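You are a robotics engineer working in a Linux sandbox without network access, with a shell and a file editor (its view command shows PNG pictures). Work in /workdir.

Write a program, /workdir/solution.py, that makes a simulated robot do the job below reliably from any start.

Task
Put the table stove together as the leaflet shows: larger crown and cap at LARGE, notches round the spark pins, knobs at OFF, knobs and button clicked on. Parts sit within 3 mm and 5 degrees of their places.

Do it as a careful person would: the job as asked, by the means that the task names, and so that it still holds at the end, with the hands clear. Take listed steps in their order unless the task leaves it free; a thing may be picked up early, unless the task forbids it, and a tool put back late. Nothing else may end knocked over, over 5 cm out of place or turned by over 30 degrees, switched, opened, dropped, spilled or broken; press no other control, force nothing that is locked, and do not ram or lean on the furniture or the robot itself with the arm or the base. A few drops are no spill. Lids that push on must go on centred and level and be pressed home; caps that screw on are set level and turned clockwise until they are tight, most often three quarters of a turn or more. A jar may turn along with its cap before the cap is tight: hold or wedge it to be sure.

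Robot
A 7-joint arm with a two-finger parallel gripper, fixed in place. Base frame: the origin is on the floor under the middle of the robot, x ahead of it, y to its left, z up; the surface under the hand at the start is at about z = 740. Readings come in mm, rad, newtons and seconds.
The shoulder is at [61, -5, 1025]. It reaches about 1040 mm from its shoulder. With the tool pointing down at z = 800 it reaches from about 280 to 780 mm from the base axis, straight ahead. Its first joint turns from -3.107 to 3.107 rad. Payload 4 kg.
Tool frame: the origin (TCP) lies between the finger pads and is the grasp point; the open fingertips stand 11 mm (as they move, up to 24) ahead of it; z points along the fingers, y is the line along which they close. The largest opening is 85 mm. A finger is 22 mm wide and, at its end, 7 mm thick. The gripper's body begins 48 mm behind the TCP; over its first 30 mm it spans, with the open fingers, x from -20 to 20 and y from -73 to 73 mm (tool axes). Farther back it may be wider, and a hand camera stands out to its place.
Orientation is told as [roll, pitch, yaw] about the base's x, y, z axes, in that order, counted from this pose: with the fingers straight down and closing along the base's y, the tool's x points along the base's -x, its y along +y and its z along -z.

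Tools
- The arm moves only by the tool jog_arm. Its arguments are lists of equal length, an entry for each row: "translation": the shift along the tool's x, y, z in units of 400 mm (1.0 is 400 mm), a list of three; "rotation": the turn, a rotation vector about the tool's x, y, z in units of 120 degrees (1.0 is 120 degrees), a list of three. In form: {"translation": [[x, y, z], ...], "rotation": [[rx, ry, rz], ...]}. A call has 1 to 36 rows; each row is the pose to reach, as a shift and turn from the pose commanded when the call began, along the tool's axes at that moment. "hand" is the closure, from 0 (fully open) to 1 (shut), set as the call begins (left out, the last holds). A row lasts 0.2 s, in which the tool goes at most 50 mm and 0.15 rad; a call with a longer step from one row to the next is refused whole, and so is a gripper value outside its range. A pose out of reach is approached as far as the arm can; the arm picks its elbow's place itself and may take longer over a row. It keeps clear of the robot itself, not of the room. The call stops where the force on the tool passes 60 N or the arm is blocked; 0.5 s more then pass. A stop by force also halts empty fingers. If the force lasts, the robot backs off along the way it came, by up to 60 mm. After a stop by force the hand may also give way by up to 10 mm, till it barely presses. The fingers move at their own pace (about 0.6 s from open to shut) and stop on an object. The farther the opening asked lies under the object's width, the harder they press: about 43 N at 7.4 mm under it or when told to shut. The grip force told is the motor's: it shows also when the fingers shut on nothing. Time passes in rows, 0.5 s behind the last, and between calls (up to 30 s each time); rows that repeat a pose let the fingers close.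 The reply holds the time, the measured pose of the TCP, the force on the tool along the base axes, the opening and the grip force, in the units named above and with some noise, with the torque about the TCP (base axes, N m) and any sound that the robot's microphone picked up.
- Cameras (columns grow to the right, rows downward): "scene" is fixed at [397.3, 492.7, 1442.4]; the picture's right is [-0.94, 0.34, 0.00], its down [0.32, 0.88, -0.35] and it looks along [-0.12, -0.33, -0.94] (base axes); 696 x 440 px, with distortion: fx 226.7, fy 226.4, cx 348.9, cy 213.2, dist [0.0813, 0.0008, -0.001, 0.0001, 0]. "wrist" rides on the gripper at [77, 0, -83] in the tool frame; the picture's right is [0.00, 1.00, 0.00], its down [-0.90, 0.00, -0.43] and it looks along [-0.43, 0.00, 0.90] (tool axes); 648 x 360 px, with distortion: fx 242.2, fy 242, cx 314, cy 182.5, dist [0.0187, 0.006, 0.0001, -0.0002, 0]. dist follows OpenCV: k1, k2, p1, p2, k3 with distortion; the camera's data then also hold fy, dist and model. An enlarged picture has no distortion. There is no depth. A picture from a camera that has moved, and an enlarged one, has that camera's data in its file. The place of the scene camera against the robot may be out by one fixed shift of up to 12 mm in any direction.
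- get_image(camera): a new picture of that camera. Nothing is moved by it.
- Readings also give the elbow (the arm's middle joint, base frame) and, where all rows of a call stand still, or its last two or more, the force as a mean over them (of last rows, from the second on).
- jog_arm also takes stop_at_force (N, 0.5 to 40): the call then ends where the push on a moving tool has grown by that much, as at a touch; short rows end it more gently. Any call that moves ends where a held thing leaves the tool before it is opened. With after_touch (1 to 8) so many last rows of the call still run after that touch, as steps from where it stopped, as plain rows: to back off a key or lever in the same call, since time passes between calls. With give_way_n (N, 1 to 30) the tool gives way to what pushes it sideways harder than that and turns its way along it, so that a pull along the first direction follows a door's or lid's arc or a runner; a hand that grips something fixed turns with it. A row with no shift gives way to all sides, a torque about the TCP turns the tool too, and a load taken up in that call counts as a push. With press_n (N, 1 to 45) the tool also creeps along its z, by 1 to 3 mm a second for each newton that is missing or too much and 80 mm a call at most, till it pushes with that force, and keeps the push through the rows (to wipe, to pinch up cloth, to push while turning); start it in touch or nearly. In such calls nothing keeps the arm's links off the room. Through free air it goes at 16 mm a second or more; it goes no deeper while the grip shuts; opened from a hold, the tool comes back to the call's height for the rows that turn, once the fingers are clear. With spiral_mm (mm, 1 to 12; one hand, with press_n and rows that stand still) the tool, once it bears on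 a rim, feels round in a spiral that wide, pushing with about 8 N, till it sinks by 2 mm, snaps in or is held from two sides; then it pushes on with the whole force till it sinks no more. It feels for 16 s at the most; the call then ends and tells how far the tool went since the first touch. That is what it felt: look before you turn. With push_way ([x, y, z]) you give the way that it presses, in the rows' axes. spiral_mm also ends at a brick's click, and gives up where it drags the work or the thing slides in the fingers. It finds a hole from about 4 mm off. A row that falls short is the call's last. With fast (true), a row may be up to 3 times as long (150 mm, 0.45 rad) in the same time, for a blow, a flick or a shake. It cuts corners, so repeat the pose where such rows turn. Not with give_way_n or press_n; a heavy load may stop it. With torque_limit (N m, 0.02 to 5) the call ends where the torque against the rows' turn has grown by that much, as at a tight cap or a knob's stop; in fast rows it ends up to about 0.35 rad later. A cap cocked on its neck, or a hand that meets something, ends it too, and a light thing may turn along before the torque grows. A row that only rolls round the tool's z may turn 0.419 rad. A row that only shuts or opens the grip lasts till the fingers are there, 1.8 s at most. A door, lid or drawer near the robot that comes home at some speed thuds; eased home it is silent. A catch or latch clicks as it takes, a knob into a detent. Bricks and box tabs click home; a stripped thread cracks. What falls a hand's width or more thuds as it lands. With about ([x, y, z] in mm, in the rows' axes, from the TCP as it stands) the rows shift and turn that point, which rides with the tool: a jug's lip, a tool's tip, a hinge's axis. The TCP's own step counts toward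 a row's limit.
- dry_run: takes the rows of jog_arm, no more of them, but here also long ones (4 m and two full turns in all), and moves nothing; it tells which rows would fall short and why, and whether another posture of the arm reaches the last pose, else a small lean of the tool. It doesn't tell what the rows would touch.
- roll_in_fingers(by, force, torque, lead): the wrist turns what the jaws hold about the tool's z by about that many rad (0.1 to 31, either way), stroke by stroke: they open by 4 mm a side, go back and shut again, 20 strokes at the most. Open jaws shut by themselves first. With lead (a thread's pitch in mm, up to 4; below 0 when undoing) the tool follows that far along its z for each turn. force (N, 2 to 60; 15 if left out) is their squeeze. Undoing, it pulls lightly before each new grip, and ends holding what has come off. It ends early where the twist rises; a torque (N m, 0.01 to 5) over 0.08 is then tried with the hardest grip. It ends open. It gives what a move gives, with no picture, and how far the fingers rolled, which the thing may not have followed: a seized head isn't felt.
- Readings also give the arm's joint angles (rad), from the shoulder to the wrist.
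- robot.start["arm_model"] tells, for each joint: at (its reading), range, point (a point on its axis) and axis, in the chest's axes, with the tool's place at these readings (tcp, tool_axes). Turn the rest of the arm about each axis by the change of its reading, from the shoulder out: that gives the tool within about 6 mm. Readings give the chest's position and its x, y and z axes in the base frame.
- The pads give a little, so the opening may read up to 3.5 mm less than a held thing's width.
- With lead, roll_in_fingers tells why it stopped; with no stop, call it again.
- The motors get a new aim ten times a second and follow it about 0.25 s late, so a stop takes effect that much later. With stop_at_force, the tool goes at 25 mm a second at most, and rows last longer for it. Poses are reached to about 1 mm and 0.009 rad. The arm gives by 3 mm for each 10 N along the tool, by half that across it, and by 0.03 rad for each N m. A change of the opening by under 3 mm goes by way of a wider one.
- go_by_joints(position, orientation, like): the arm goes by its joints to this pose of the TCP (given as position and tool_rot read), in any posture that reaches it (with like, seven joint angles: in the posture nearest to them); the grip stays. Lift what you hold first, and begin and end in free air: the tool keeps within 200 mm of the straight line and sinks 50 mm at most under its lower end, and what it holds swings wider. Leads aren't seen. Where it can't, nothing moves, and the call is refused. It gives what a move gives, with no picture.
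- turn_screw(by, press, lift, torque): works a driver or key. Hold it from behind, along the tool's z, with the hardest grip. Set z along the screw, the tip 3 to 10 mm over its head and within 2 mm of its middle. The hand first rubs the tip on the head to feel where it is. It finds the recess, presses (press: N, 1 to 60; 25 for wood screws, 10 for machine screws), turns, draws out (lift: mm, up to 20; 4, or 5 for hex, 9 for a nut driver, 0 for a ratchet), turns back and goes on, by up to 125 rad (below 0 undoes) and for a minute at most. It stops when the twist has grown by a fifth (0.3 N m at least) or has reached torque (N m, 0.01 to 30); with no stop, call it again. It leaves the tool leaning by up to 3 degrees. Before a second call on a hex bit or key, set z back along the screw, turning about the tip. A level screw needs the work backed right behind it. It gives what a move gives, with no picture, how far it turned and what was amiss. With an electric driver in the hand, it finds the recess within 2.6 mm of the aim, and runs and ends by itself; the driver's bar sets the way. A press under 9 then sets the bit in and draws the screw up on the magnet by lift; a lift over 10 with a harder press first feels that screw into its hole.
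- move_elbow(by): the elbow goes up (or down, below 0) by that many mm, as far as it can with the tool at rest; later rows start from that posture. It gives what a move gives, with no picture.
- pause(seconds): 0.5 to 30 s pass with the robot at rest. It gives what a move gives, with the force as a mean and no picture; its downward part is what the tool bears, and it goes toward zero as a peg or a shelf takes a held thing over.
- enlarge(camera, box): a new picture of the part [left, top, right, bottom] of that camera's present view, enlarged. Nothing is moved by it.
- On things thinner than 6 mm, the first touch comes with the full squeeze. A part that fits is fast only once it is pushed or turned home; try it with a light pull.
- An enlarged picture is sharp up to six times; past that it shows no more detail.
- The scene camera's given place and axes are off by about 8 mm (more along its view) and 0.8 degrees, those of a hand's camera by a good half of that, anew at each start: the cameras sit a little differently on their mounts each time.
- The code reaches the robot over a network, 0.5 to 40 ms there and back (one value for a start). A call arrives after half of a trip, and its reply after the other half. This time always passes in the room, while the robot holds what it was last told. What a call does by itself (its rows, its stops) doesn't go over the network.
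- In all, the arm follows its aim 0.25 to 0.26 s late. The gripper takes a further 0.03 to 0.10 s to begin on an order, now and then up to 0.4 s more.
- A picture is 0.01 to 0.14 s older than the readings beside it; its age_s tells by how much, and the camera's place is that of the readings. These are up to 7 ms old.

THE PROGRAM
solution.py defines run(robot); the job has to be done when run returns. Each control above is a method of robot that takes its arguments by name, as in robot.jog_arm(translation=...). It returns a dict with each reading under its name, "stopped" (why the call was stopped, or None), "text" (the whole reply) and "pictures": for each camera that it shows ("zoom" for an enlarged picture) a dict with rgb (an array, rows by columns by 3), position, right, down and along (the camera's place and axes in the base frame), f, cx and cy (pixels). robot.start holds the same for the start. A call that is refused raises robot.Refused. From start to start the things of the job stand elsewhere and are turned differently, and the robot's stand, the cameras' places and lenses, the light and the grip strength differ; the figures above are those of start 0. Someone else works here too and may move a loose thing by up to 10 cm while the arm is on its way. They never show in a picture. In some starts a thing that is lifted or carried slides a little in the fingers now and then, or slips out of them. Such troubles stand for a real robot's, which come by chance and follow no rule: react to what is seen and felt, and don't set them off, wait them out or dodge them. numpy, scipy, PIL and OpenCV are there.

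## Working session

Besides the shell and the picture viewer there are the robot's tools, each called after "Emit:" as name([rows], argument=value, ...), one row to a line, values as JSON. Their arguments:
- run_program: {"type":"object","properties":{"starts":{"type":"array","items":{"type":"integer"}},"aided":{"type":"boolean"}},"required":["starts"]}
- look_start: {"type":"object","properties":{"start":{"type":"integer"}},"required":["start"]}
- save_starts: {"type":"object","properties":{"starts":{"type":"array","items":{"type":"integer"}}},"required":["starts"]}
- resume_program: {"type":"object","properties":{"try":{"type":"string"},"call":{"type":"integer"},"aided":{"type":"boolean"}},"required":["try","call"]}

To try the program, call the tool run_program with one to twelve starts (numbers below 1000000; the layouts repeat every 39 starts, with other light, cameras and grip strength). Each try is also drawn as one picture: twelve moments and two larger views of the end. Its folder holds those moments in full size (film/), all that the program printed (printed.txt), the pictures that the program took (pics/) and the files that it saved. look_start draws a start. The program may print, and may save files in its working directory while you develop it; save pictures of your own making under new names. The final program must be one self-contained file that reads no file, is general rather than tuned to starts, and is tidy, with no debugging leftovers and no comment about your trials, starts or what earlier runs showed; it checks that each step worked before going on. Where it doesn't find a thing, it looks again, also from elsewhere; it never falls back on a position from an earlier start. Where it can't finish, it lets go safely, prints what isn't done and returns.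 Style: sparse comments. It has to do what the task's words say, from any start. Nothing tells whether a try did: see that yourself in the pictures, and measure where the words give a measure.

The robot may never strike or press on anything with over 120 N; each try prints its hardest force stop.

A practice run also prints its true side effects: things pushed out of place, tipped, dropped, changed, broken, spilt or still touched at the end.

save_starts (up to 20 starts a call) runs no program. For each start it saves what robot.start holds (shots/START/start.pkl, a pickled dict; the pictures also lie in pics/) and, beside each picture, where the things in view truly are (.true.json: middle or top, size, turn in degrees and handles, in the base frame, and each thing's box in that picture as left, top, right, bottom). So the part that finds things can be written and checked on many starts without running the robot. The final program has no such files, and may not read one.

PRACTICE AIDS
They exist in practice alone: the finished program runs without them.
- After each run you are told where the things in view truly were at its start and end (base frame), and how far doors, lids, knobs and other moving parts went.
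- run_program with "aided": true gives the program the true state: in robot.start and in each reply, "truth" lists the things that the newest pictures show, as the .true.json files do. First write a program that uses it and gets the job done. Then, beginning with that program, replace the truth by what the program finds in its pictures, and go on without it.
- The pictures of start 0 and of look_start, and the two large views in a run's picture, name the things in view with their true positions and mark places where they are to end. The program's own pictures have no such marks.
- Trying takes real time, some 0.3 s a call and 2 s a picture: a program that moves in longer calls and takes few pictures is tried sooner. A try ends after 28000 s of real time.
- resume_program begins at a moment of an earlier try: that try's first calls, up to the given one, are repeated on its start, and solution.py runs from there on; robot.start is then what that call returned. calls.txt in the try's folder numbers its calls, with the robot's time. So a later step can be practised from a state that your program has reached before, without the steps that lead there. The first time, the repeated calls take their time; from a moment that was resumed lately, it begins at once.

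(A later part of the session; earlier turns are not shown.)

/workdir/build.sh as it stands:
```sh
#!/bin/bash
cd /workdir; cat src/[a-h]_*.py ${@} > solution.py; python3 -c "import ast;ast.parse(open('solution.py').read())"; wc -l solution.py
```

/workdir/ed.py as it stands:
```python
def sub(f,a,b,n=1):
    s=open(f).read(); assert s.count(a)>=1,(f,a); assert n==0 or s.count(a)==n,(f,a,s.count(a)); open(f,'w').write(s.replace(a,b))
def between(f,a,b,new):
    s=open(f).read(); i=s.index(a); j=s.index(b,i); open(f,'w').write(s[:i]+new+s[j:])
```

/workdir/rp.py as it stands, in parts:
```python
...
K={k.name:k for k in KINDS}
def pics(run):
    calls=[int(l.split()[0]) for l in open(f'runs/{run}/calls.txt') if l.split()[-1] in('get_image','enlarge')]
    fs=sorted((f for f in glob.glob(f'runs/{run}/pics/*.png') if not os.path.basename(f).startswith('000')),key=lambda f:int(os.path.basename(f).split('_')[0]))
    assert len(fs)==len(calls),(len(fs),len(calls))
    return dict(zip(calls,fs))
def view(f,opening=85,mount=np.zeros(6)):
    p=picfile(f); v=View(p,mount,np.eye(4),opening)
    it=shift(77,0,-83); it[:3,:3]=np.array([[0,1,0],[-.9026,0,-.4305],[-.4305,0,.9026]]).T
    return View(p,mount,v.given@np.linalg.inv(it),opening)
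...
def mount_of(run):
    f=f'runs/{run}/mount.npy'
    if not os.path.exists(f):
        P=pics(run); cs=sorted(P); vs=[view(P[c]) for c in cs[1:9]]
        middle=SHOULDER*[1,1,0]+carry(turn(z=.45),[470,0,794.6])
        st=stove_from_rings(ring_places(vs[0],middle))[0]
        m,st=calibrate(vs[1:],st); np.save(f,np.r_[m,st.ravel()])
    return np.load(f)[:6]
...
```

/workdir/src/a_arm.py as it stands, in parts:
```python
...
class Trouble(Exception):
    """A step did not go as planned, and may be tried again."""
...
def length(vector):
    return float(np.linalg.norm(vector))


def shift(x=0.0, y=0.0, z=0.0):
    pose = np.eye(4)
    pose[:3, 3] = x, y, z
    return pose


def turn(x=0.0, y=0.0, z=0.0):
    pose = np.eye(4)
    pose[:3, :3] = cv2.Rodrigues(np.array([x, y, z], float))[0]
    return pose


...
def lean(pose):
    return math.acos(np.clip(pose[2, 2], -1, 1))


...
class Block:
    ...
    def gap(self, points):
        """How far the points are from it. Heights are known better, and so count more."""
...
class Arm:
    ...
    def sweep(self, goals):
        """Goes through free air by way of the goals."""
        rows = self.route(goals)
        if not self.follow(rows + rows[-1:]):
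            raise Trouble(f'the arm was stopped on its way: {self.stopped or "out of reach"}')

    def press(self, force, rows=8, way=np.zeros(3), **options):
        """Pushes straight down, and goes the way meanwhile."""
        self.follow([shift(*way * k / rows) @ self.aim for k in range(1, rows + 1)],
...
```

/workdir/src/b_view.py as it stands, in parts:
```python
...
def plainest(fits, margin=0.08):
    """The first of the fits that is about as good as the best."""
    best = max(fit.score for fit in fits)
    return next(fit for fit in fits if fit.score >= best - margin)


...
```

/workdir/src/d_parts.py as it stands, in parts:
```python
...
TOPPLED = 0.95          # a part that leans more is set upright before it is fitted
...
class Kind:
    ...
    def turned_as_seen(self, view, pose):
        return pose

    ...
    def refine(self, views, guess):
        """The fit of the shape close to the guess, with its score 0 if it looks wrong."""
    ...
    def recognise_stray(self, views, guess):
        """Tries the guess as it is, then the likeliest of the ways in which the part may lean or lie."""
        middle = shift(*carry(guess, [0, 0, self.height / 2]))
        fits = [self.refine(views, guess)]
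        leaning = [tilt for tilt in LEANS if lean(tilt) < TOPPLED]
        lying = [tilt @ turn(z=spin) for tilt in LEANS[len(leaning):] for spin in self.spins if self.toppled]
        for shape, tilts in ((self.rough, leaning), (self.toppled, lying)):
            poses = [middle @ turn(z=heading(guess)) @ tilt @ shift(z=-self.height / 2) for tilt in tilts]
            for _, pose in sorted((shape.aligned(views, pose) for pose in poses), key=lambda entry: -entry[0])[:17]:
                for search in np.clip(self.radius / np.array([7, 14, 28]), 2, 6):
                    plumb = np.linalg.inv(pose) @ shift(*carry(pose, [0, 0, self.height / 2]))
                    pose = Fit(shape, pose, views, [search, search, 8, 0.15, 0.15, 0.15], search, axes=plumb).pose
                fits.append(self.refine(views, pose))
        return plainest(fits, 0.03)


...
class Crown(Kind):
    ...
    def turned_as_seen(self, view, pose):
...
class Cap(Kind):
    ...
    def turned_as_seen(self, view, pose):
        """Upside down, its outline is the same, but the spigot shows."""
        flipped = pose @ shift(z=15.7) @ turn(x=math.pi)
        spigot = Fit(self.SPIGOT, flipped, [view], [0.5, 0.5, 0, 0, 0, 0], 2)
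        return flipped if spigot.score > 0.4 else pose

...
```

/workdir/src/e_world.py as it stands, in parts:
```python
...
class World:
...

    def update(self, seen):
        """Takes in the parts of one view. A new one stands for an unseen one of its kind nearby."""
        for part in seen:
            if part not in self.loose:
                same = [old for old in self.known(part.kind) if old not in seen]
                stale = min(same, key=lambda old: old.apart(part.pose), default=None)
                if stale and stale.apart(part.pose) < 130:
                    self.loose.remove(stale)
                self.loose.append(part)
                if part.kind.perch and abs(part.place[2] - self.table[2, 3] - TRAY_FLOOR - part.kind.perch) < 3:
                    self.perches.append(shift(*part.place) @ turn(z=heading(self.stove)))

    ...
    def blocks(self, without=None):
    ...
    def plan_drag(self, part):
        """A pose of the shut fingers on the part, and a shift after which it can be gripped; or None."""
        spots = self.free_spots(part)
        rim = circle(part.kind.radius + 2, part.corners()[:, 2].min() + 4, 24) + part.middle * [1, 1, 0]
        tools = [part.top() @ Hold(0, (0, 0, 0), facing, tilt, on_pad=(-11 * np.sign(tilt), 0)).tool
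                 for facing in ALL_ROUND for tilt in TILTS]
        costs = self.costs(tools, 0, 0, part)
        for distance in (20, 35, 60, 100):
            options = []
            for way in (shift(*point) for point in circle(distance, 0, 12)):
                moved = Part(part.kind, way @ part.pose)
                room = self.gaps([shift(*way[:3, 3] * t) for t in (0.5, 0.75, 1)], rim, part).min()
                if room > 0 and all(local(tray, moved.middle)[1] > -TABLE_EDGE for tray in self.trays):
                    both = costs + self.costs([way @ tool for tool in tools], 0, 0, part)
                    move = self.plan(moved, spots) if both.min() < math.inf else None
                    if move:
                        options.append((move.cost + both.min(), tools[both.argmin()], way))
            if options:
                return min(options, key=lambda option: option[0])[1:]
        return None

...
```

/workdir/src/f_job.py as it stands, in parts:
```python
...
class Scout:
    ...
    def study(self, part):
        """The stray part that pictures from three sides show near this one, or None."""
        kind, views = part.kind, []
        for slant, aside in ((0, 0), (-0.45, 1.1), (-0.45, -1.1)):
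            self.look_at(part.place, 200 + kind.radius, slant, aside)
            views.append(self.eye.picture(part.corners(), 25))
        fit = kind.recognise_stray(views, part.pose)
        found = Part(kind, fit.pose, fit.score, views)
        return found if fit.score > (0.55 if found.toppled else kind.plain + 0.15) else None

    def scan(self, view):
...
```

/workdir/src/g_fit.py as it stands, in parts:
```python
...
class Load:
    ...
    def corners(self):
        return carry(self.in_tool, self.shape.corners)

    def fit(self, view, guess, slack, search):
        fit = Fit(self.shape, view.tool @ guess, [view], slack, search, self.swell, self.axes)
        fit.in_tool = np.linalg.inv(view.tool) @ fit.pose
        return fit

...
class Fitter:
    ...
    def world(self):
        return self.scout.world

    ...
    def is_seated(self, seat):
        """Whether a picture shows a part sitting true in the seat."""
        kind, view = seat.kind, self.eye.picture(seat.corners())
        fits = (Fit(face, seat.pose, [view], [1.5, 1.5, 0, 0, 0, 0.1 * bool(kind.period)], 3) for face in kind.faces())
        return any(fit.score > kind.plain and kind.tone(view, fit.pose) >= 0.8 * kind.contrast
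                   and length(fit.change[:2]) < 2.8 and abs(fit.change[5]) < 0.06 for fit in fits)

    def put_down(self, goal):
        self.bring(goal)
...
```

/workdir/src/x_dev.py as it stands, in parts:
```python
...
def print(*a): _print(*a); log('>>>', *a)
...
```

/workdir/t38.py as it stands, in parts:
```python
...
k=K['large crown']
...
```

```bash
cd /workdir && grep "cannot be gripped" -B1 runs/034_start126/log.txt | grep "stray3\|examine" | cut -c1-200 | sed -n '1,3p'; grep "cannot be gripped" -B5 runs/034_start126/log.txt | grep "stray3" | cut -c1-200 | head -3;  grep "small cap cannot be gripped" -B5 runs/034_start127/log.txt | grep "stray3\|examine" | cut -c1-200 | head -3; grep "button cannot be gripped" -B5 runs/034_start127/log.txt | grep "stray3\|examine" | cut -c1-200 | head -3; sed -n '/TOPPLE large crown/,/filled large crown/p' runs/034_start126/log.txt | grep "stray3\|>>>\|down\|home" | cut -c1-190 | head -30
```

```text
344 recognise<examine pan support score 0.96 sight 1.00 swell -0.1 [-0. -0. -0.  0.  0.  0.] [807.9 123.4 741.7] lean 1.0 TRUE d=[ 0.3 -0.6 -1.3] yaw 0 tilt 1
981 recognise<examine pan support score 0.97 sight 1.00 swell -0.1 [-0.  0.  0. -0.  0.  0.] [807.7 123.4 741.7] lean 1.0 TRUE d=[ 0.1 -0.6 -1.3] yaw 0 tilt 1
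992 recognise<examine pan support score 0.96 sight 1.00 swell -0.1 [ 0.  0.  0.  0. -0. -0.] [807.7 123.5 741.7] lean 1.0 TRUE d=[ 0.1 -0.5 -1.2] yaw 0 tilt 1
342 stray3 small crown score 0.56 sight 1.00 swell 0.0 [-0.1 -0.   0.  -0.   0.   0.1] [774.6  74.8 741.3] lean 85.3 TRUE d=[ 448.7 -457.3  -70.9] yaw 33 tilt 0
979 stray3 large cap score 0.63 sight 1.00 swell 0.5 [-0.  -0.1 -0.   0.   0.  -0.1] [854.6 205.8 763.4] lean 92.5 TRUE d=[209.3  29.2  13.2] yaw -0 tilt 0
990 stray3 large cap score 0.65 sight 1.00 swell 0.3 [-0.1  0.2 -0.3  0.  -0.  -0.3] [854.7 206.1 763.3] lean 92.6 TRUE d=[209.5  29.5  13.1] yaw 0 tilt 0
353 stray3 small cap score 0.95 sight 1.00 swell -0.0 [ 0.1 -0.3  1.1 -0.7 -0.3 -0.3] [362.7 410.5 751.6] lean 179.4 TRUE d=[-0.3 -0.5  0. ] yaw 0 tilt 180
363 stray3 small cap score 0.95 sight 1.00 swell -0.0 [ 0.2  0.   0.2  0.  -0.  -0.3] [362.9 410.5 751.4] lean 179.4 TRUE d=[-0.2 -0.5 -0.2] yaw 0 tilt 180
373 stray3 small cap score 0.96 sight 1.00 swell -0.1 [ 0.1 -0.  -0.   0.  -0.  -0.4] [363.  410.5 751.4] lean 179.4 TRUE d=[-0.  -0.5 -0.2] yaw 0 tilt 180
692 stray3 spark button score 0.96 sight 1.00 swell 1.3 [ 0.3 -0.1  0.1 -0.  -0.2  3.9] [424.2 638.5 745.6] lean 87.7 TRUE d=[ 0.5 -0.8 -7.1] yaw 0 tilt 90
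>>> TOPPLE large crown stove (-14, -25) to [-55. -48.  10.] tilt 0 call 144
161 stray3 large crown score 0.93 sight 1.00 swell -0.2 [-0.3 -0.2  0.   0.2  0.2 -0. ] [321.6 438.7 794.6] lean 0.1 TRUE d=[-0.5 -0.3 -0.4] yaw -0 tilt 0
>>> search large crown stray
>>> Trying again: the arm was stopped on its way: stopped in row 7: the held thing left the tool; the commanded pose is now the measured one.
186 stray3 large crown score 0.17 sight 1.00 swell 0.0 [-0.2  0.5 -0.   0.4 -0.1  0.1] [499.4 335.9 747.1] lean 85.3 TRUE d=[-159.4   55.    -6.1] yaw 162 tilt 0
193 stray3 large crown score 0.22 sight 1.00 swell 0.0 [ 0.1  0.1 -0.1  0.2  0.  -0.5] [497.2 354.1 777.1] lean 64.3 TRUE d=[-161.7   71.9   27.4] yaw -111 tilt 0
200 stray3 large crown score 0.44 sight 1.00 swell 0.0 [-0.  -0.  -0.   0.1  0.1 -0. ] [334.2 528.5 802.9] lean 170.6 TRUE d=[ 15.4  88.1 -12. ] yaw -104 tilt 0
207 stray3 large crown score 0.43 sight 1.00 swell 0.0 [-0.  -0.  -0.  -0.1  0.1  0.1] [334.1 528.4 802.9] lean 170.6 TRUE d=[ 15.3  87.9 -11.9] yaw -67 tilt 0
>>> search large crown misses
223 stray3 large crown score 0.93 sight 1.00 swell -0.2 [-0.5 -1.  -0.1 -2.4  1.2  0.1] [318.5 438.5 794.6] lean 0.1 TRUE d=[ 0.4 -0.5 -0.4] yaw -0 tilt 0
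>>> search large crown stray
230 stray3 large crown score 0.94 sight 1.00 swell -0.2 [-0.1  0.3 -0.1  0.1  0.1 -0. ] [318.5 438.8 794.5] lean 0.1 TRUE d=[ 0.5 -0.2 -0.5] yaw -0 tilt 0
down large crown [-0.2 -0.2 -0.  -0.1  0.1 -0.1] False [-1.8 -1.2  3. ]
home large crown True [-0.2 -0.2 -0.  -0.1  0.1 -0.1] []
>>> filled large crown 246
```

```bash
cd /workdir && sed -n '/TOPPLE large cap/,/GIVEN UP the large cap/p' runs/034_start126/log.txt | grep "stray[13] large cap" | grep -E "d=\[ *-?[0-9]?[0-9]\.[0-9]? +-?[0-9]?[0-9]\.[0-9]? " | sed 's/sight.*\] \[/[/' | cut -c1-150 | head -40; grep -n "TOPPLE large cap" -B22 runs/034_start126/log.txt | grep stray | sed 's/sight.*\] \[/[/' | cut -c1-150
```

```text
622 stray1 large cap score 0.34 [340.2 521.4 788.1] lean 34.7 TRUE d=[ -6.    1.9 -36.3] yaw -0 tilt 180
624 stray1 large cap score 0.61 [283.3 603.8 839.1] lean 67.7 TRUE d=[-69.4  89.5  12.2] yaw 0 tilt 180
625 stray1 large cap score 0.40 [307.2 529.6 839.2] lean 50.7 TRUE d=[-46.1  12.2  13.7] yaw -0 tilt 180
636 stray3 large cap score 0.20 [279.5 619.2 850.2] lean 99.5 TRUE d=[-65.6  97.3  20.3] yaw 0 tilt 180
661 stray1 large cap score 0.67 [736.3 160.1 800. ] lean 91.7 TRUE d=[91.7 -8.7 49.9] yaw -0 tilt 0
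666 stray1 large cap score 0.80 [725.1 113.7 772.2] lean 65.4 TRUE d=[ 80.3 -62.6  24.5] yaw 0 tilt 0
667 stray1 large cap score 0.63 [737.6 112.5 786.9] lean 68.7 TRUE d=[ 92.6 -63.9  39. ] yaw 0 tilt 0
675 stray3 large cap score 0.29 [724.2 113.9 773.2] lean 70.6 TRUE d=[ 79.1 -62.6  25.1] yaw 0 tilt 0
688 stray3 large cap score 0.32 [737.1 151.1 791.8] lean 76.3 TRUE d=[ 92.6 -17.8  43.1] yaw 0 tilt 0
695 stray3 large cap score 0.34 [738.6 100.  780.8] lean 77.1 TRUE d=[ 93.5 -76.6  32.1] yaw -0 tilt 0
839 stray1 large cap score 0.36 [346.2 518.6 786.3] lean 38.1 TRUE d=[ -5.5   2.7 -38.3] yaw -0 tilt 180
842 stray1 large cap score 0.58 [282.6 592.1 859. ] lean 68.3 TRUE d=[-70.1  77.8  32.1] yaw -0 tilt 180
860 stray3 large cap score 0.18 [275.4 592.3 898.3] lean 85.0 TRUE d=[-77.4  78.3  69.7] yaw 0 tilt 180
877 stray1 large cap score 0.50 [346.8 518.8 831.5] lean 178.7 TRUE d=[-2.2  0.9 -3.1] yaw 0 tilt 180
878 stray1 large cap score 0.41 [351.4 515.9 837.5] lean 177.9 TRUE d=[ 2.2 -2.2  2.9] yaw -0 tilt 180
880 stray1 large cap score 0.35 [387.  498.9 812.6] lean 43.9 TRUE d=[ 34.2 -18.6 -12.4] yaw 0 tilt 180
881 stray1 large cap score 0.68 [555.4 274.7 764.2] lean 69.2 TRUE d=[-81.9  98.   16.2] yaw 0 tilt 0
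890 stray3 large cap score 0.27 [555.6 275.1 765.2] lean 68.4 TRUE d=[-81.8  98.3  17.2] yaw -0 tilt 0
904 stray3 large cap score 0.48 [348.9 517.7 834.5] lean 179.5 TRUE d=[-0.2 -0.4 -0.1] yaw 0 tilt 180
915 stray1 large cap score 0.36 [340.5 520.5 786.9] lean 33.6 TRUE d=[ -5.7   1.3 -37.5] yaw 0 tilt 180
918 stray1 large cap score 0.39 [350.7 518.7 838.3] lean 22.1 TRUE d=[ 0.4 -0.9 14.5] yaw 0 tilt 180
919 stray1 large cap score 0.36 [330.6 555.1 832.1] lean 52.5 TRUE d=[-18.8  41.5   6.5] yaw 0 tilt 180
920 stray1 large cap score 0.32 [348.1 517.8 813.2] lean 0.9 TRUE d=[ -0.9  -0.3 -10.2] yaw 0 tilt 180
921 stray1 large cap score 0.44 [280.2 537.  778.2] lean 76.6 TRUE d=[-63.4  17.9 -49.5] yaw 0 tilt 180
935 stray3 large cap score 0.24 [287.1 553.7 793.3] lean 91.0 TRUE d=[-57.   33.1 -35.8] yaw 0 tilt 180
942 stray3 large cap score 0.45 [348.7 517.5 834.8] lean 179.4 TRUE d=[-0.4 -0.5  0.2] yaw -0 tilt 180
949 stray3 large cap score 0.27 [343.9 552.7 828.2] lean 46.8 TRUE d=[-3.5 38.4  3. ] yaw 0 tilt 180
956 stray1 large cap score 0.68 [717.6 119.2 768.2] lean 65.3 TRUE d=[ 72.7 -57.1  20.5] yaw 0 tilt 0
959 stray1 large cap score 0.70 [730.5 102.7 766.2] lean 65.2 TRUE d=[ 85.6 -73.6  18.6] yaw 0 tilt 0
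966 stray3 large cap score 0.23 [730.4 103.6 767.1] lean 70.5 TRUE d=[ 85.3 -72.8  18.9] yaw -0 tilt 0
973 stray3 large cap score 0.29 [719.4 115.3 738.3] lean 90.8 TRUE d=[ 74.1 -61.3 -11.8] yaw -0 tilt 0
523-509 stray1 large cap score 0.43 [348.6 517.4 837.3] lean 178.5 TRUE d=[-0.3 -0.7  2.7] yaw -0 tilt 180
528-516 stray3 large cap score 0.21 [220.1 581.7 760.8] lean 58.1 TRUE d=[-131.8   67.5  -65.2] yaw 0 tilt 180
533-523 stray3 large cap score 0.25 [240.6 600.7 773.4] lean 69.6 TRUE d=[-112.1   86.4  -53.7] yaw 0 tilt 180
538-530 stray3 large cap score 0.21 [278.8 576.8 891. ] lean 68.3 TRUE d=[-73.8  62.6  64.1] yaw 0 tilt 180
543-537 stray3 large cap score 0.44 [348.9 517.5 834.7] lean 179.6 TRUE d=[-0.1 -0.4  0.1] yaw -0 tilt 180
```

```bash
cd /workdir && cat > e1.py <<'EOF'
from ed import *
f='src/d_parts.py'
sub(f,"        return plainest(fits, 0.03)\n","        return self.refine(views, plainest(fits, 0.03).pose)\n")
sub(f,"return flipped if spigot.score > 0.4 else pose","return flipped if spigot.score > 0.25 else pose")
f='src/e_world.py'
sub(f,'''    def update(self, seen):''','''    def allows(self, part, without):
        """Whether the part can lie so: not deep in the table and, if toppled, not in the middle of something."""
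        return (part.corners()[:, 2].min() > self.table[2, 3] - 10
                and not (part.toppled and any(block.gap(part.middle) < 0 for block in self.blocks(without))))

    def update(self, seen):''')
sub(f,"part.corners()[:, 2].min() + 4, 24)","part.corners()[:, 2].min() + 4, 72)")
sub(f,"for t in (0.5, 0.75, 1)]","for t in np.arange(10, distance + 1, 5) / distance]")
f='src/f_job.py'
sub(f,"""        return found if fit.score > (0.55 if found.toppled else kind.plain + 0.15) else None
""","""        least = min(kind.plain + 0.15, 0.55 if found.toppled else 1)
        return found if fit.score > least and self.world.allows(found, part) else None
""")
f='src/g_fit.py'
sub(f,"""                   and length(fit.change[:2]) < 2.8 and abs(fit.change[5]) < 0.06 for fit in fits)
""","""                   and length(fit.change[:2]) < 2.8 and abs(fit.change[5]) < 0.06
                   and lean(kind.turned_as_seen(view, fit.pose)) < TOPPLED for fit in fits)
""")
f='src/a_arm.py'
sub(f,"""            raise Trouble(f'the arm was stopped on its way: {self.stopped or "out of reach"}')
""","""            raise Trouble(f'the arm was stopped on its way: {self.stopped or "out of reach"}')
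        if length(self.force) > 15:
            raise Trouble('the hand has met something')
""")
EOF
python3 e1.py; cat > t54.py <<'EOF'
from rp import *
run='034_start129'; P=pics(run); m=mount_of(run); k=K['large cap']
vs=[view(P[c],70,m) for c in (300,302,305)]
f=k.recognise_stray(vs,shift(436,-327,753)@turn(x=0.3)); print(f.score,np.degrees(lean(f.pose)),f.pose[:3,3])
EOF
python3 t54.py; grep -h "^ *[0-9]* jog {'translation': [0-9]*}" runs/029_*/log.txt | python3 -c "
import sys,re,numpy as np
F=[np.linalg.norm(np.array(re.findall(r'\[([^\]]*)\]',l)[2].split(),float)) for l in sys.stdin if len(re.findall(r'\[([^\]]*)\]',l))>2]
print(len(F),np.sort(F)[-10:])"
```

```text
0.7184380822743822 153.7417966014412 [ 429.62 -327.5   767.  ]
1575 [6.75499815 6.85127725 7.0413067  7.09224929 7.34029972 7.58617163
 7.96241169 8.17679644 8.18352003 8.19084855]
```

```bash
cd /workdir && ./build.sh src/x_dev.py && mkdir -p old/src_035 && cp src/* old/src_035/
```

```text
1907 solution.py
```

Emit:
run_program(starts=[130,131,132,133,134,135,136,137,138,139,140,141])

```text
start 130: the program ran to its end; ended at 409 s after 295 calls; force stops 0; side effects: none; picture: runs/035_start130/film.png
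truly, at the start (base frame, mm): table stove middle [476.0, 132.0, 780.0], turned -92.0 degrees; drip pan middle [361.0, 600.0, 751.0], turned -90.0 degrees; large notched crown middle [577.0, 466.0, 754.0], turned -53.0 degrees; large flame cap middle [493.0, 427.0, 750.0], turned -90.0 degrees; square pan support middle [537.0, 655.0, 766.0], turned 73.0 degrees; knob bezel middle [405.0, 420.0, 753.0], turned -90.0 degrees; drip pan middle [361.0, -340.0, 751.0], turned -90.0 degrees; small notched crown middle [674.0, -165.0, 750.0], turned -179.0 degrees; small flame cap middle [493.0, -167.0, 750.0], turned -90.0 degrees; square pan support middle [523.0, -382.0, 766.0], turned 179.0 degrees; knob bezel middle [405.0, -160.0, 753.0], turned -90.0 degrees; pointer knob middle [279.0, 322.0, 752.0], turned 36.0 degrees; pointer knob middle [337.0, -160.0, 756.0], turned -60.0 degrees; spark button middle [410.0, -238.0, 751.0], turned 74.0 degrees; stove leaflet middle [758.0, 173.0, 873.0], turned -90.0 degrees
truly, at the end (base frame, mm): table stove middle [476.0, 132.0, 780.0], turned -92.0 degrees; drip pan middle [499.0, 241.0, 802.0], turned -153.0 degrees; large notched crown middle [499.0, 241.0, 813.0], turned 178.0 degrees; large flame cap middle [499.0, 240.0, 825.0], turned -122.0 degrees; square pan support middle [500.0, 242.0, 818.0], turned -2.0 degrees; knob bezel middle [373.0, 246.0, 797.0], turned -142.0 degrees; drip pan middle [491.0, 21.0, 802.0], turned -35.0 degrees; small notched crown middle [491.0, 21.0, 813.0], turned 178.0 degrees; small flame cap middle [491.0, 21.0, 825.0], turned -35.0 degrees; square pan support middle [491.0, 23.0, 818.0], turned 178.0 degrees; knob bezel middle [364.0, 27.0, 797.0], turned -62.0 degrees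; pointer knob middle [373.0, 246.0, 813.0], turned -93.0 degrees; pointer knob middle [364.0, 27.0, 813.0], turned -92.0 degrees; spark button middle [369.0, 137.0, 805.0], turned 120.0 degrees; stove leaflet middle [758.0, 173.0, 873.0], turned -90.0 degrees
The stove is put together.

start 131: the program ran to its end; ended at 407 s after 298 calls; force stops 0; side effects: none; picture: runs/035_start131/film.png
truly, at the start (base frame, mm): table stove middle [492.0, -73.0, 780.0], turned -91.0 degrees; drip pan middle [353.0, 370.0, 751.0], turned 53.0 degrees; large notched crown middle [680.0, 236.0, 750.0], turned 49.0 degrees; large flame cap middle [553.0, 215.0, 750.0], turned -143.0 degrees; square pan support middle [541.0, 377.0, 767.0], turned -90.0 degrees; knob bezel middle [405.0, 220.0, 753.0], turned -90.0 degrees; drip pan middle [361.0, -540.0, 751.0], turned -90.0 degrees; small notched crown middle [683.0, -350.0, 750.0], turned -56.0 degrees; small flame cap middle [546.0, -361.0, 750.0], turned -164.0 degrees; square pan support middle [541.0, -517.0, 767.0], turned -90.0 degrees; knob bezel middle [405.0, -360.0, 753.0], turned -90.0 degrees; pointer knob middle [314.0, 243.0, 756.0], turned -97.0 degrees; pointer knob middle [337.0, -360.0, 756.0], turned -60.0 degrees; spark button middle [342.0, -417.0, 751.0], turned 114.0 degrees; large burner tray middle [465.0, 325.0, 745.0], turned -90.0 degrees; stove leaflet middle [793.0, -81.0, 873.0], turned -93.0 degrees
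truly, at the end (base frame, mm): table stove middle [492.0, -73.0, 780.0], turned -91.0 degrees; drip pan middle [514.0, 36.0, 802.0], turned 52.0 degrees; large notched crown middle [515.0, 37.0, 813.0], turned 180.0 degrees; large flame cap middle [515.0, 37.0, 825.0], turned 158.0 degrees; square pan support middle [515.0, 36.0, 818.0], turned -91.0 degrees; knob bezel middle [388.0, 39.0, 797.0], turned -81.0 degrees; drip pan middle [511.0, -183.0, 802.0], turned -32.0 degrees; small notched crown middle [510.0, -184.0, 813.0], turned 179.0 degrees; small flame cap middle [511.0, -184.0, 825.0], turned -122.0 degrees; square pan support middle [510.0, -183.0, 818.0], turned -91.0 degrees; knob bezel middle [384.0, -182.0, 797.0], turned -121.0 degrees; pointer knob middle [387.0, 39.0, 813.0], turned -91.0 degrees; pointer knob middle [383.0, -181.0, 813.0], turned -91.0 degrees; spark button middle [385.0, -71.0, 805.0], turned 114.0 degrees; stove leaflet middle [793.0, -81.0, 873.0], turned -93.0 degrees
The stove is put together.

start 132: the program ran to its end; ended at 423 s after 309 calls; force stops 0; side effects: none; picture: runs/035_start132/film.png
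truly, at the start (base frame, mm): table stove middle [375.0, 346.0, 780.0], turned -45.0 degrees; drip pan middle [-13.0, 576.0, 751.0], turned 43.0 degrees; large notched crown middle [387.0, 705.0, 750.0], turned -132.0 degrees; large flame cap middle [177.0, 592.0, 750.0], turned -50.0 degrees; square pan support middle [50.0, 766.0, 766.0], turned -151.0 degrees; knob bezel middle [131.0, 513.0, 753.0], turned -45.0 degrees; drip pan middle [637.0, -56.0, 751.0], turned -45.0 degrees; small notched crown middle [640.0, 235.0, 754.0], turned -33.0 degrees; small flame cap middle [608.0, 160.0, 750.0], turned -45.0 degrees; square pan support middle [748.0, 88.0, 767.0], turned -45.0 degrees; knob bezel middle [541.0, 103.0, 753.0], turned -45.0 degrees; pointer knob middle [106.0, 376.0, 752.0], turned -44.0 degrees; pointer knob middle [480.0, 29.0, 756.0], turned 83.0 degrees; spark button middle [536.0, 6.0, 751.0], turned 55.0 degrees
truly, at the end (base frame, mm): table stove middle [375.0, 346.0, 780.0], turned -45.0 degrees; drip pan middle [311.0, 438.0, 802.0], turned 59.0 degrees; large notched crown middle [311.0, 439.0, 813.0], turned -135.0 degrees; large flame cap middle [311.0, 439.0, 825.0], turned -65.0 degrees; square pan support middle [311.0, 438.0, 818.0], turned -135.0 degrees; knob bezel middle [221.0, 349.0, 797.0], turned -80.0 degrees; drip pan middle [466.0, 283.0, 802.0], turned 0.0 degrees; small notched crown middle [466.0, 283.0, 813.0], turned -135.0 degrees; small flame cap middle [466.0, 283.0, 825.0], turned -8.0 degrees; square pan support middle [466.0, 284.0, 818.0], turned -45.0 degrees; knob bezel middle [377.0, 193.0, 797.0], turned 30.0 degrees; pointer knob middle [221.0, 349.0, 813.0], turned -45.0 degrees; pointer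 knob middle [377.0, 193.0, 813.0], turned -42.0 degrees; spark button middle [299.0, 271.0, 805.0], turned 94.0 degrees; stove leaflet middle [663.0, 509.0, 873.0], turned -41.0 degrees
The stove is put together.

start 133: the program ran to its end; ended at 440 s after 311 calls; force stops 0; side effects: none; picture: runs/035_start133/film.png
truly, at the start (base frame, mm): table stove middle [491.0, -21.0, 780.0], turned -93.0 degrees; drip pan middle [361.0, 450.0, 751.0], turned -90.0 degrees; large notched crown middle [691.0, 272.0, 750.0], turned 158.0 degrees; large flame cap middle [493.0, 277.0, 750.0], turned -90.0 degrees; square pan support middle [541.0, 427.0, 767.0], turned -90.0 degrees; knob bezel middle [405.0, 270.0, 753.0], turned -90.0 degrees; drip pan middle [351.0, -483.0, 751.0], turned -75.0 degrees; small notched crown middle [652.0, -316.0, 751.0], turned 35.0 degrees; small flame cap middle [518.0, -324.0, 750.0], turned -167.0 degrees; square pan support middle [541.0, -467.0, 767.0], turned -90.0 degrees; knob bezel middle [405.0, -310.0, 753.0], turned -90.0 degrees; pointer knob middle [339.0, 332.0, 756.0], turned -122.0 degrees; pointer knob middle [407.0, -358.0, 756.0], turned -89.0 degrees; spark button middle [330.0, -390.0, 751.0], turned -175.0 degrees; large burner tray middle [465.0, 375.0, 745.0], turned -90.0 degrees; stove leaflet middle [808.0, -77.0, 873.0], turned -87.0 degrees
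truly, at the end (base frame, mm): table stove middle [491.0, -21.0, 780.0], turned -93.0 degrees; drip pan middle [516.0, 87.0, 802.0], turned -152.0 degrees; large notched crown middle [517.0, 88.0, 813.0], turned 177.0 degrees; large flame cap middle [516.0, 89.0, 825.0], turned -144.0 degrees; square pan support middle [517.0, 87.0, 818.0], turned -93.0 degrees; knob bezel middle [389.0, 95.0, 797.0], turned -151.0 degrees; drip pan middle [504.0, -132.0, 802.0], turned -18.0 degrees; small notched crown middle [505.0, -131.0, 813.0], turned 177.0 degrees; small flame cap middle [505.0, -130.0, 825.0], turned -150.0 degrees; square pan support middle [504.0, -131.0, 818.0], turned -93.0 degrees; knob bezel middle [378.0, -125.0, 797.0], turned -24.0 degrees; pointer knob middle [390.0, 95.0, 813.0], turned -93.0 degrees; pointer knob middle [378.0, -125.0, 813.0], turned -93.0 degrees; spark button middle [384.0, -15.0, 805.0], turned -149.0 degrees; stove leaflet middle [808.0, -77.0, 873.0], turned -87.0 degrees
Trying again: the large crown has moved.
The stove is put together.

start 134: the program ran to its end; ended at 428 s after 296 calls; force stops 0; side effects: none; picture: runs/035_start134/film.png
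truly, at the start (base frame, mm): table stove middle [476.0, 31.0, 780.0], turned -93.0 degrees; drip pan middle [353.0, 463.0, 751.0], turned 34.0 degrees; large notched crown middle [585.0, 327.0, 754.0], turned 145.0 degrees; large flame cap middle [493.0, 327.0, 750.0], turned -90.0 degrees; square pan support middle [541.0, 477.0, 767.0], turned -90.0 degrees; knob bezel middle [405.0, 320.0, 753.0], turned -90.0 degrees; drip pan middle [361.0, -440.0, 751.0], turned -90.0 degrees; small notched crown middle [626.0, -265.0, 754.0], turned 38.0 degrees; small flame cap middle [493.0, -267.0, 750.0], turned -90.0 degrees; square pan support middle [541.0, -417.0, 767.0], turned -90.0 degrees; knob bezel middle [405.0, -260.0, 753.0], turned -90.0 degrees; pointer knob middle [258.0, 239.0, 752.0], turned 120.0 degrees; pointer knob middle [351.0, -308.0, 756.0], turned 80.0 degrees; spark button middle [335.0, -359.0, 751.0], turned -140.0 degrees; small burner tray middle [465.0, -365.0, 745.0], turned -90.0 degrees
truly, at the end (base frame, mm): table stove middle [476.0, 31.0, 780.0], turned -93.0 degrees; drip pan middle [502.0, 139.0, 802.0], turned 51.0 degrees; large notched crown middle [503.0, 140.0, 813.0], turned 177.0 degrees; large flame cap middle [503.0, 140.0, 825.0], turned -124.0 degrees; square pan support middle [502.0, 139.0, 818.0], turned -93.0 degrees; knob bezel middle [376.0, 147.0, 797.0], turned -153.0 degrees; drip pan middle [490.0, -80.0, 802.0], turned -23.0 degrees; small notched crown middle [489.0, -80.0, 813.0], turned 177.0 degrees; small flame cap middle [490.0, -79.0, 825.0], turned -51.0 degrees; square pan support middle [490.0, -79.0, 818.0], turned -93.0 degrees; knob bezel middle [362.0, -74.0, 797.0], turned -13.0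 degrees; pointer knob middle [375.0, 147.0, 813.0], turned -93.0 degrees; pointer knob middle [362.0, -73.0, 813.0], turned -94.0 degrees; spark button middle [369.0, 37.0, 805.0], turned -103.0 degrees; stove leaflet middle [791.0, 49.0, 873.0], turned -101.0 degrees
The stove is put together.

start 135: the program ran to its end; ended at 562 s after 380 calls; force stops 0; side effects: none; picture: runs/035_start135/film.png
truly, at the start (base frame, mm): table stove middle [371.0, 345.0, 780.0], turned -43.0 degrees; drip pan middle [-41.0, 612.0, 751.0], turned -5.0 degrees; large notched crown middle [253.0, 645.0, 754.0], turned -170.0 degrees; large flame cap middle [188.0, 580.0, 750.0], turned -45.0 degrees; square pan support middle [129.0, 746.0, 766.0], turned -45.0 degrees; knob bezel middle [131.0, 513.0, 753.0], turned -45.0 degrees; drip pan middle [637.0, -56.0, 751.0], turned -45.0 degrees; small notched crown middle [731.0, 296.0, 750.0], turned 55.0 degrees; small flame cap middle [609.0, 179.0, 750.0], turned 61.0 degrees; square pan support middle [748.0, 88.0, 767.0], turned -45.0 degrees; knob bezel middle [541.0, 103.0, 753.0], turned -45.0 degrees; pointer knob middle [28.0, 421.0, 752.0], turned 97.0 degrees; pointer knob middle [587.0, 74.0, 756.0], turned -131.0 degrees; spark button middle [553.0, -6.0, 751.0], turned -87.0 degrees
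truly, at the end (base frame, mm): table stove middle [371.0, 345.0, 780.0], turned -43.0 degrees; drip pan middle [303.0, 434.0, 802.0], turned -47.0 degrees; large notched crown middle [303.0, 434.0, 813.0], turned -133.0 degrees; large flame cap middle [303.0, 433.0, 825.0], turned -117.0 degrees; square pan support middle [303.0, 434.0, 818.0], turned -133.0 degrees; knob bezel middle [217.0, 341.0, 797.0], turned -26.0 degrees; drip pan middle [465.0, 284.0, 802.0], turned -27.0 degrees; small notched crown middle [465.0, 285.0, 813.0], turned -132.0 degrees; small flame cap middle [465.0, 286.0, 825.0], turned 129.0 degrees; square pan support middle [465.0, 286.0, 818.0], turned -42.0 degrees; knob bezel middle [380.0, 192.0, 797.0], turned 23.0 degrees; pointer knob middle [218.0, 340.0, 813.0], turned -43.0 degrees; pointer knob middle [380.0, 192.0, 813.0], turned -43.0 degrees; spark button middle [299.0, 266.0, 805.0], turned -43.0 degrees; stove leaflet middle [630.0, 585.0, 873.0], turned -35.0 degrees
Trying again: something is in the way at the large crown.
Trying again: the small crown does not sit right.
Trying again: the arm was stopped on its way: stopped in row 7: the held thing left the tool; the commanded pose is now the measured one.
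The stove is put together.

start 136: the program ran to its end; ended at 404 s after 297 calls; force stops 0; side effects: none; picture: runs/035_start136/film.png
truly, at the start (base frame, mm): table stove middle [472.0, -26.0, 780.0], turned -90.0 degrees; drip pan middle [350.0, 416.0, 751.0], turned 22.0 degrees; large notched crown middle [617.0, 255.0, 754.0], turned -135.0 degrees; large flame cap middle [493.0, 277.0, 750.0], turned -90.0 degrees; square pan support middle [541.0, 427.0, 767.0], turned -90.0 degrees; knob bezel middle [405.0, 270.0, 753.0], turned -90.0 degrees; drip pan middle [372.0, -491.0, 751.0], turned -89.0 degrees; small notched crown middle [634.0, -312.0, 754.0], turned -75.0 degrees; small flame cap middle [502.0, -317.0, 750.0], turned -89.0 degrees; square pan support middle [556.0, -546.0, 766.0], turned -80.0 degrees; knob bezel middle [414.0, -311.0, 753.0], turned -89.0 degrees; pointer knob middle [294.0, 112.0, 752.0], turned -83.0 degrees; pointer knob middle [348.0, -376.0, 756.0], turned 11.0 degrees; spark button middle [423.0, -405.0, 751.0], turned 111.0 degrees; small burner tray middle [475.0, -415.0, 745.0], turned -89.0 degrees
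truly, at the end (base frame, mm): table stove middle [472.0, -26.0, 780.0], turned -90.0 degrees; drip pan middle [493.0, 84.0, 802.0], turned 43.0 degrees; large notched crown middle [493.0, 84.0, 813.0], turned -180.0 degrees; large flame cap middle [493.0, 84.0, 825.0], turned -130.0 degrees; square pan support middle [493.0, 84.0, 818.0], turned -90.0 degrees; knob bezel middle [366.0, 84.0, 797.0], turned -160.0 degrees; drip pan middle [494.0, -136.0, 802.0], turned -38.0 degrees; small notched crown middle [493.0, -135.0, 813.0], turned -180.0 degrees; small flame cap middle [494.0, -135.0, 825.0], turned -60.0 degrees; square pan support middle [493.0, -135.0, 818.0], turned -90.0 degrees; knob bezel middle [366.0, -136.0, 797.0], turned -19.0 degrees; pointer knob middle [365.0, 84.0, 813.0], turned -90.0 degrees; pointer knob middle [366.0, -136.0, 813.0], turned -90.0 degrees; spark button middle [365.0, -26.0, 805.0], turned 135.0 degrees; stove leaflet middle [785.0, -68.0, 873.0], turned -91.0 degrees
The stove is put together.

start 137: the program ran to its end; ended at 422 s after 301 calls; force stops 0; side effects: none; picture: runs/035_start137/film.png
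truly, at the start (base frame, mm): table stove middle [413.0, 315.0, 780.0], turned -47.0 degrees; drip pan middle [34.0, 546.0, 751.0], turned -44.0 degrees; large notched crown middle [319.0, 709.0, 750.0], turned -30.0 degrees; large flame cap middle [223.0, 544.0, 750.0], turned -45.0 degrees; square pan support middle [151.0, 684.0, 767.0], turned -45.0 degrees; knob bezel middle [166.0, 477.0, 753.0], turned -45.0 degrees; drip pan middle [668.0, -92.0, 751.0], turned -45.0 degrees; small notched crown middle [761.0, 276.0, 750.0], turned 101.0 degrees; small flame cap middle [639.0, 123.0, 750.0], turned -45.0 degrees; square pan support middle [779.0, 51.0, 767.0], turned -45.0 degrees; knob bezel middle [572.0, 66.0, 753.0], turned -45.0 degrees; pointer knob middle [118.0, 429.0, 756.0], turned -75.0 degrees; pointer knob middle [509.0, 12.0, 756.0], turned 20.0 degrees; spark button middle [567.0, -22.0, 751.0], turned 26.0 degrees; large burner tray middle [134.0, 594.0, 745.0], turned -45.0 degrees; stove leaflet middle [591.0, 511.0, 873.0], turned -46.0 degrees
truly, at the end (base frame, mm): table stove middle [413.0, 315.0, 780.0], turned -47.0 degrees; drip pan middle [352.0, 408.0, 802.0], turned -73.0 degrees; large notched crown middle [352.0, 408.0, 813.0], turned -137.0 degrees; large flame cap middle [352.0, 408.0, 825.0], turned -91.0 degrees; square pan support middle [352.0, 409.0, 818.0], turned -46.0 degrees; knob bezel middle [260.0, 321.0, 797.0], turned -93.0 degrees; drip pan middle [502.0, 248.0, 802.0], turned -29.0 degrees; small notched crown middle [503.0, 249.0, 813.0], turned -137.0 degrees; small flame cap middle [502.0, 248.0, 825.0], turned -1.0 degrees; square pan support middle [502.0, 249.0, 818.0], turned -46.0 degrees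; knob bezel middle [411.0, 161.0, 797.0], turned -63.0 degrees; pointer knob middle [259.0, 322.0, 813.0], turned -47.0 degrees; pointer knob middle [410.0, 162.0, 813.0], turned -46.0 degrees; spark button middle [335.0, 242.0, 805.0], turned 68.0 degrees; stove leaflet middle [591.0, 511.0, 873.0], turned -46.0 degrees
The stove is put together.

start 138: the program ran to its end; ended at 421 s after 298 calls; force stops 0; side effects: none; picture: runs/035_start138/film.png
truly, at the start (base frame, mm): table stove middle [460.0, 130.0, 780.0], turned -90.0 degrees; drip pan middle [361.0, 529.0, 751.0], turned -21.0 degrees; large notched crown middle [733.0, 439.0, 750.0], turned 59.0 degrees; large flame cap middle [574.0, 434.0, 750.0], turned 104.0 degrees; square pan support middle [541.0, 577.0, 767.0], turned -90.0 degrees; knob bezel middle [405.0, 420.0, 753.0], turned -90.0 degrees; drip pan middle [352.0, -333.0, 751.0], turned -90.0 degrees; small notched crown middle [658.0, -132.0, 750.0], turned 87.0 degrees; small flame cap middle [473.0, -137.0, 750.0], turned -169.0 degrees; square pan support middle [548.0, -302.0, 767.0], turned 84.0 degrees; knob bezel middle [397.0, -153.0, 753.0], turned -90.0 degrees; pointer knob middle [337.0, 420.0, 756.0], turned -120.0 degrees; pointer knob middle [301.0, -159.0, 756.0], turned 112.0 degrees; spark button middle [375.0, -208.0, 751.0], turned 47.0 degrees; stove leaflet middle [773.0, 139.0, 873.0], turned -91.0 degrees; small burner tray middle [456.0, -258.0, 745.0], turned -90.0 degrees
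truly, at the end (base frame, mm): table stove middle [460.0, 130.0, 780.0], turned -90.0 degrees; drip pan middle [481.0, 240.0, 802.0], turned -62.0 degrees; large notched crown middle [481.0, 240.0, 813.0], turned 179.0 degrees; large flame cap middle [482.0, 240.0, 825.0], turned 72.0 degrees; square pan support middle [481.0, 240.0, 818.0], turned -90.0 degrees; knob bezel middle [354.0, 240.0, 797.0], turned -140.0 degrees; drip pan middle [480.0, 20.0, 802.0], turned -38.0 degrees; small notched crown middle [481.0, 20.0, 813.0], turned -180.0 degrees; small flame cap middle [481.0, 20.0, 825.0], turned -80.0 degrees; square pan support middle [480.0, 19.0, 818.0], turned 90.0 degrees; knob bezel middle [353.0, 20.0, 797.0], turned 1.0 degrees; pointer knob middle [353.0, 240.0, 813.0], turned -90.0 degrees; pointer knob middle [353.0, 20.0, 813.0], turned -90.0 degrees; spark button middle [353.0, 130.0, 805.0], turned 97.0 degrees; stove leaflet middle [773.0, 139.0, 873.0], turned -91.0 degrees
The stove is put together.

start 139: the program ran to its end; ended at 444 s after 313 calls; force stops 0; side effects: none; picture: runs/035_start139/film.png
truly, at the start (base frame, mm): table stove middle [297.0, 484.0, 780.0], turned -46.0 degrees; drip pan middle [-134.0, 715.0, 751.0], turned -45.0 degrees; large notched crown middle [242.0, 821.0, 750.0], turned 39.0 degrees; large flame cap middle [82.0, 686.0, 750.0], turned -45.0 degrees; square pan support middle [10.0, 826.0, 767.0], turned -45.0 degrees; knob bezel middle [25.0, 619.0, 753.0], turned -45.0 degrees; drip pan middle [546.0, 65.0, 751.0], turned 86.0 degrees; small notched crown middle [560.0, 355.0, 754.0], turned 162.0 degrees; small flame cap middle [502.0, 266.0, 750.0],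 turned -45.0 degrees; square pan support middle [702.0, 304.0, 766.0], turned 133.0 degrees; knob bezel middle [435.0, 209.0, 753.0], turned -45.0 degrees; pointer knob middle [-23.0, 668.0, 756.0], turned 5.0 degrees; pointer knob middle [347.0, 101.0, 752.0], turned 45.0 degrees; spark button middle [472.0, 158.0, 751.0], turned -12.0 degrees; small burner tray middle [552.0, 177.0, 745.0], turned -45.0 degrees
truly, at the end (base frame, mm): table stove middle [297.0, 484.0, 780.0], turned -46.0 degrees; drip pan middle [235.0, 575.0, 802.0], turned -80.0 degrees; large notched crown middle [235.0, 576.0, 813.0], turned -136.0 degrees; large flame cap middle [236.0, 576.0, 825.0], turned -70.0 degrees; square pan support middle [234.0, 577.0, 818.0], turned -136.0 degrees; knob bezel middle [297.0, 330.0, 797.0], turned -131.0 degrees; drip pan middle [389.0, 418.0, 802.0], turned 119.0 degrees; small notched crown middle [389.0, 419.0, 813.0], turned -136.0 degrees; small flame cap middle [389.0, 419.0, 825.0], turned 12.0 degrees; square pan support middle [389.0, 419.0, 818.0], turned 134.0 degrees; knob bezel middle [144.0, 488.0, 797.0], turned 40.0 degrees; pointer knob middle [144.0, 487.0, 813.0], turned -46.0 degrees; pointer knob middle [298.0, 330.0, 813.0], turned -46.0 degrees; spark button middle [221.0, 409.0, 805.0], turned 32.0 degrees; stove leaflet middle [497.0, 671.0, 873.0], turned -42.0 degrees
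The stove is put together.

start 140: the program ran to its end; ended at 722 s after 454 calls; force stops 0; side effects: none; picture: runs/035_start140/film.png
truly, at the start (base frame, mm): table stove middle [432.0, 27.0, 780.0], turned -90.0 degrees; drip pan middle [380.0, 492.0, 751.0], turned -89.0 degrees; large notched crown middle [606.0, 321.0, 754.0], turned 146.0 degrees; large flame cap middle [514.0, 320.0, 750.0], turned -89.0 degrees; square pan support middle [560.0, 471.0, 767.0], turned -89.0 degrees; knob bezel middle [426.0, 312.0, 753.0], turned -89.0 degrees; drip pan middle [361.0, -440.0, 751.0], turned -90.0 degrees; small notched crown middle [676.0, -272.0, 750.0], turned 77.0 degrees; small flame cap middle [567.0, -284.0, 750.0], turned 88.0 degrees; square pan support middle [541.0, -417.0, 767.0], turned -90.0 degrees; knob bezel middle [405.0, -260.0, 753.0], turned -90.0 degrees; pointer knob middle [270.0, 302.0, 752.0], turned 29.0 degrees; pointer knob middle [344.0, -277.0, 756.0], turned 145.0 degrees; spark button middle [327.0, -334.0, 751.0], turned 145.0 degrees; small burner tray middle [465.0, -365.0, 745.0], turned -90.0 degrees; stove leaflet middle [735.0, 21.0, 873.0], turned -91.0 degrees
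truly, at the end (base frame, mm): table stove middle [432.0, 27.0, 780.0], turned -90.0 degrees; drip pan middle [451.0, 137.0, 802.0], turned -178.0 degrees; large notched crown middle [452.0, 137.0, 813.0], turned 176.0 degrees; large flame cap middle [451.0, 137.0, 825.0], turned -173.0 degrees; square pan support middle [452.0, 137.0, 818.0], turned -90.0 degrees; knob bezel middle [324.0, 137.0, 797.0], turned -149.0 degrees; drip pan middle [451.0, -83.0, 802.0], turned -72.0 degrees; small notched crown middle [451.0, -82.0, 813.0], turned 179.0 degrees; small flame cap middle [452.0, -82.0, 825.0], turned 138.0 degrees; square pan support middle [452.0, -82.0, 818.0], turned -90.0 degrees; knob bezel middle [325.0, -82.0, 797.0], turned -110.0 degrees; pointer knob middle [325.0, 137.0, 813.0], turned -90.0 degrees; pointer knob middle [325.0, -83.0, 813.0], turned -90.0 degrees; spark button middle [325.0, 27.0, 805.0], turned 170.0 degrees; stove leaflet middle [735.0, 21.0, 873.0], turned -91.0 degrees
Trying again: the arm was stopped on its way: stopped in row 9: the held thing left the tool; the commanded pose is now the measured one.
Trying again: the arm was stopped on its way: stopped in row 9: the held thing left the tool; the commanded pose is now the measured one.
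Trying again: the arm was stopped on its way: stopped in row 7: the held thing left the tool; the commanded pose is now the measured one.
The stove is put together.

start 141: the program ran to its end; ended at 422 s after 305 calls; force stops 0; side effects: none; picture: runs/035_start141/film.png
truly, at the start (base frame, mm): table stove middle [585.0, 129.0, 780.0], turned -89.0 degrees; drip pan middle [461.0, 600.0, 751.0], turned -90.0 degrees; large notched crown middle [720.0, 437.0, 754.0], turned -151.0 degrees; large flame cap middle [611.0, 408.0, 750.0], turned -111.0 degrees; square pan support middle [638.0, 631.0, 766.0], turned 95.0 degrees; knob bezel middle [505.0, 420.0, 753.0], turned -90.0 degrees; drip pan middle [474.0, -336.0, 751.0], turned -75.0 degrees; small notched crown middle [699.0, -148.0, 754.0], turned 66.0 degrees; small flame cap middle [585.0, -147.0, 750.0], turned -118.0 degrees; square pan support middle [641.0, -317.0, 767.0], turned -90.0 degrees; knob bezel middle [505.0, -160.0, 753.0], turned -90.0 degrees; pointer knob middle [444.0, 484.0, 756.0], turned -167.0 degrees; pointer knob middle [446.0, -134.0, 756.0], turned -123.0 degrees; spark button middle [404.0, -191.0, 751.0], turned -67.0 degrees
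truly, at the end (base frame, mm): table stove middle [585.0, 129.0, 780.0], turned -89.0 degrees; drip pan middle [602.0, 239.0, 802.0], turned -89.0 degrees; large notched crown middle [602.0, 239.0, 813.0], turned -179.0 degrees; large flame cap middle [602.0, 238.0, 825.0], turned -170.0 degrees; square pan support middle [602.0, 239.0, 818.0], turned -179.0 degrees; knob bezel middle [476.0, 237.0, 797.0], turned -149.0 degrees; drip pan middle [607.0, 20.0, 802.0], turned -41.0 degrees; small notched crown middle [607.0, 20.0, 813.0], turned -178.0 degrees; small flame cap middle [607.0, 20.0, 825.0], turned -36.0 degrees; square pan support middle [608.0, 20.0, 818.0], turned -89.0 degrees; knob bezel middle [481.0, 17.0, 797.0], turned 0.0 degrees; pointer knob middle [475.0, 237.0, 813.0], turned -89.0 degrees; pointer knob middle [480.0, 17.0, 813.0], turned -89.0 degrees; spark button middle [478.0, 127.0, 805.0], turned 17.0 degrees; stove leaflet middle [909.0, 95.0, 873.0], turned -93.0 degrees
The stove is put together.
```

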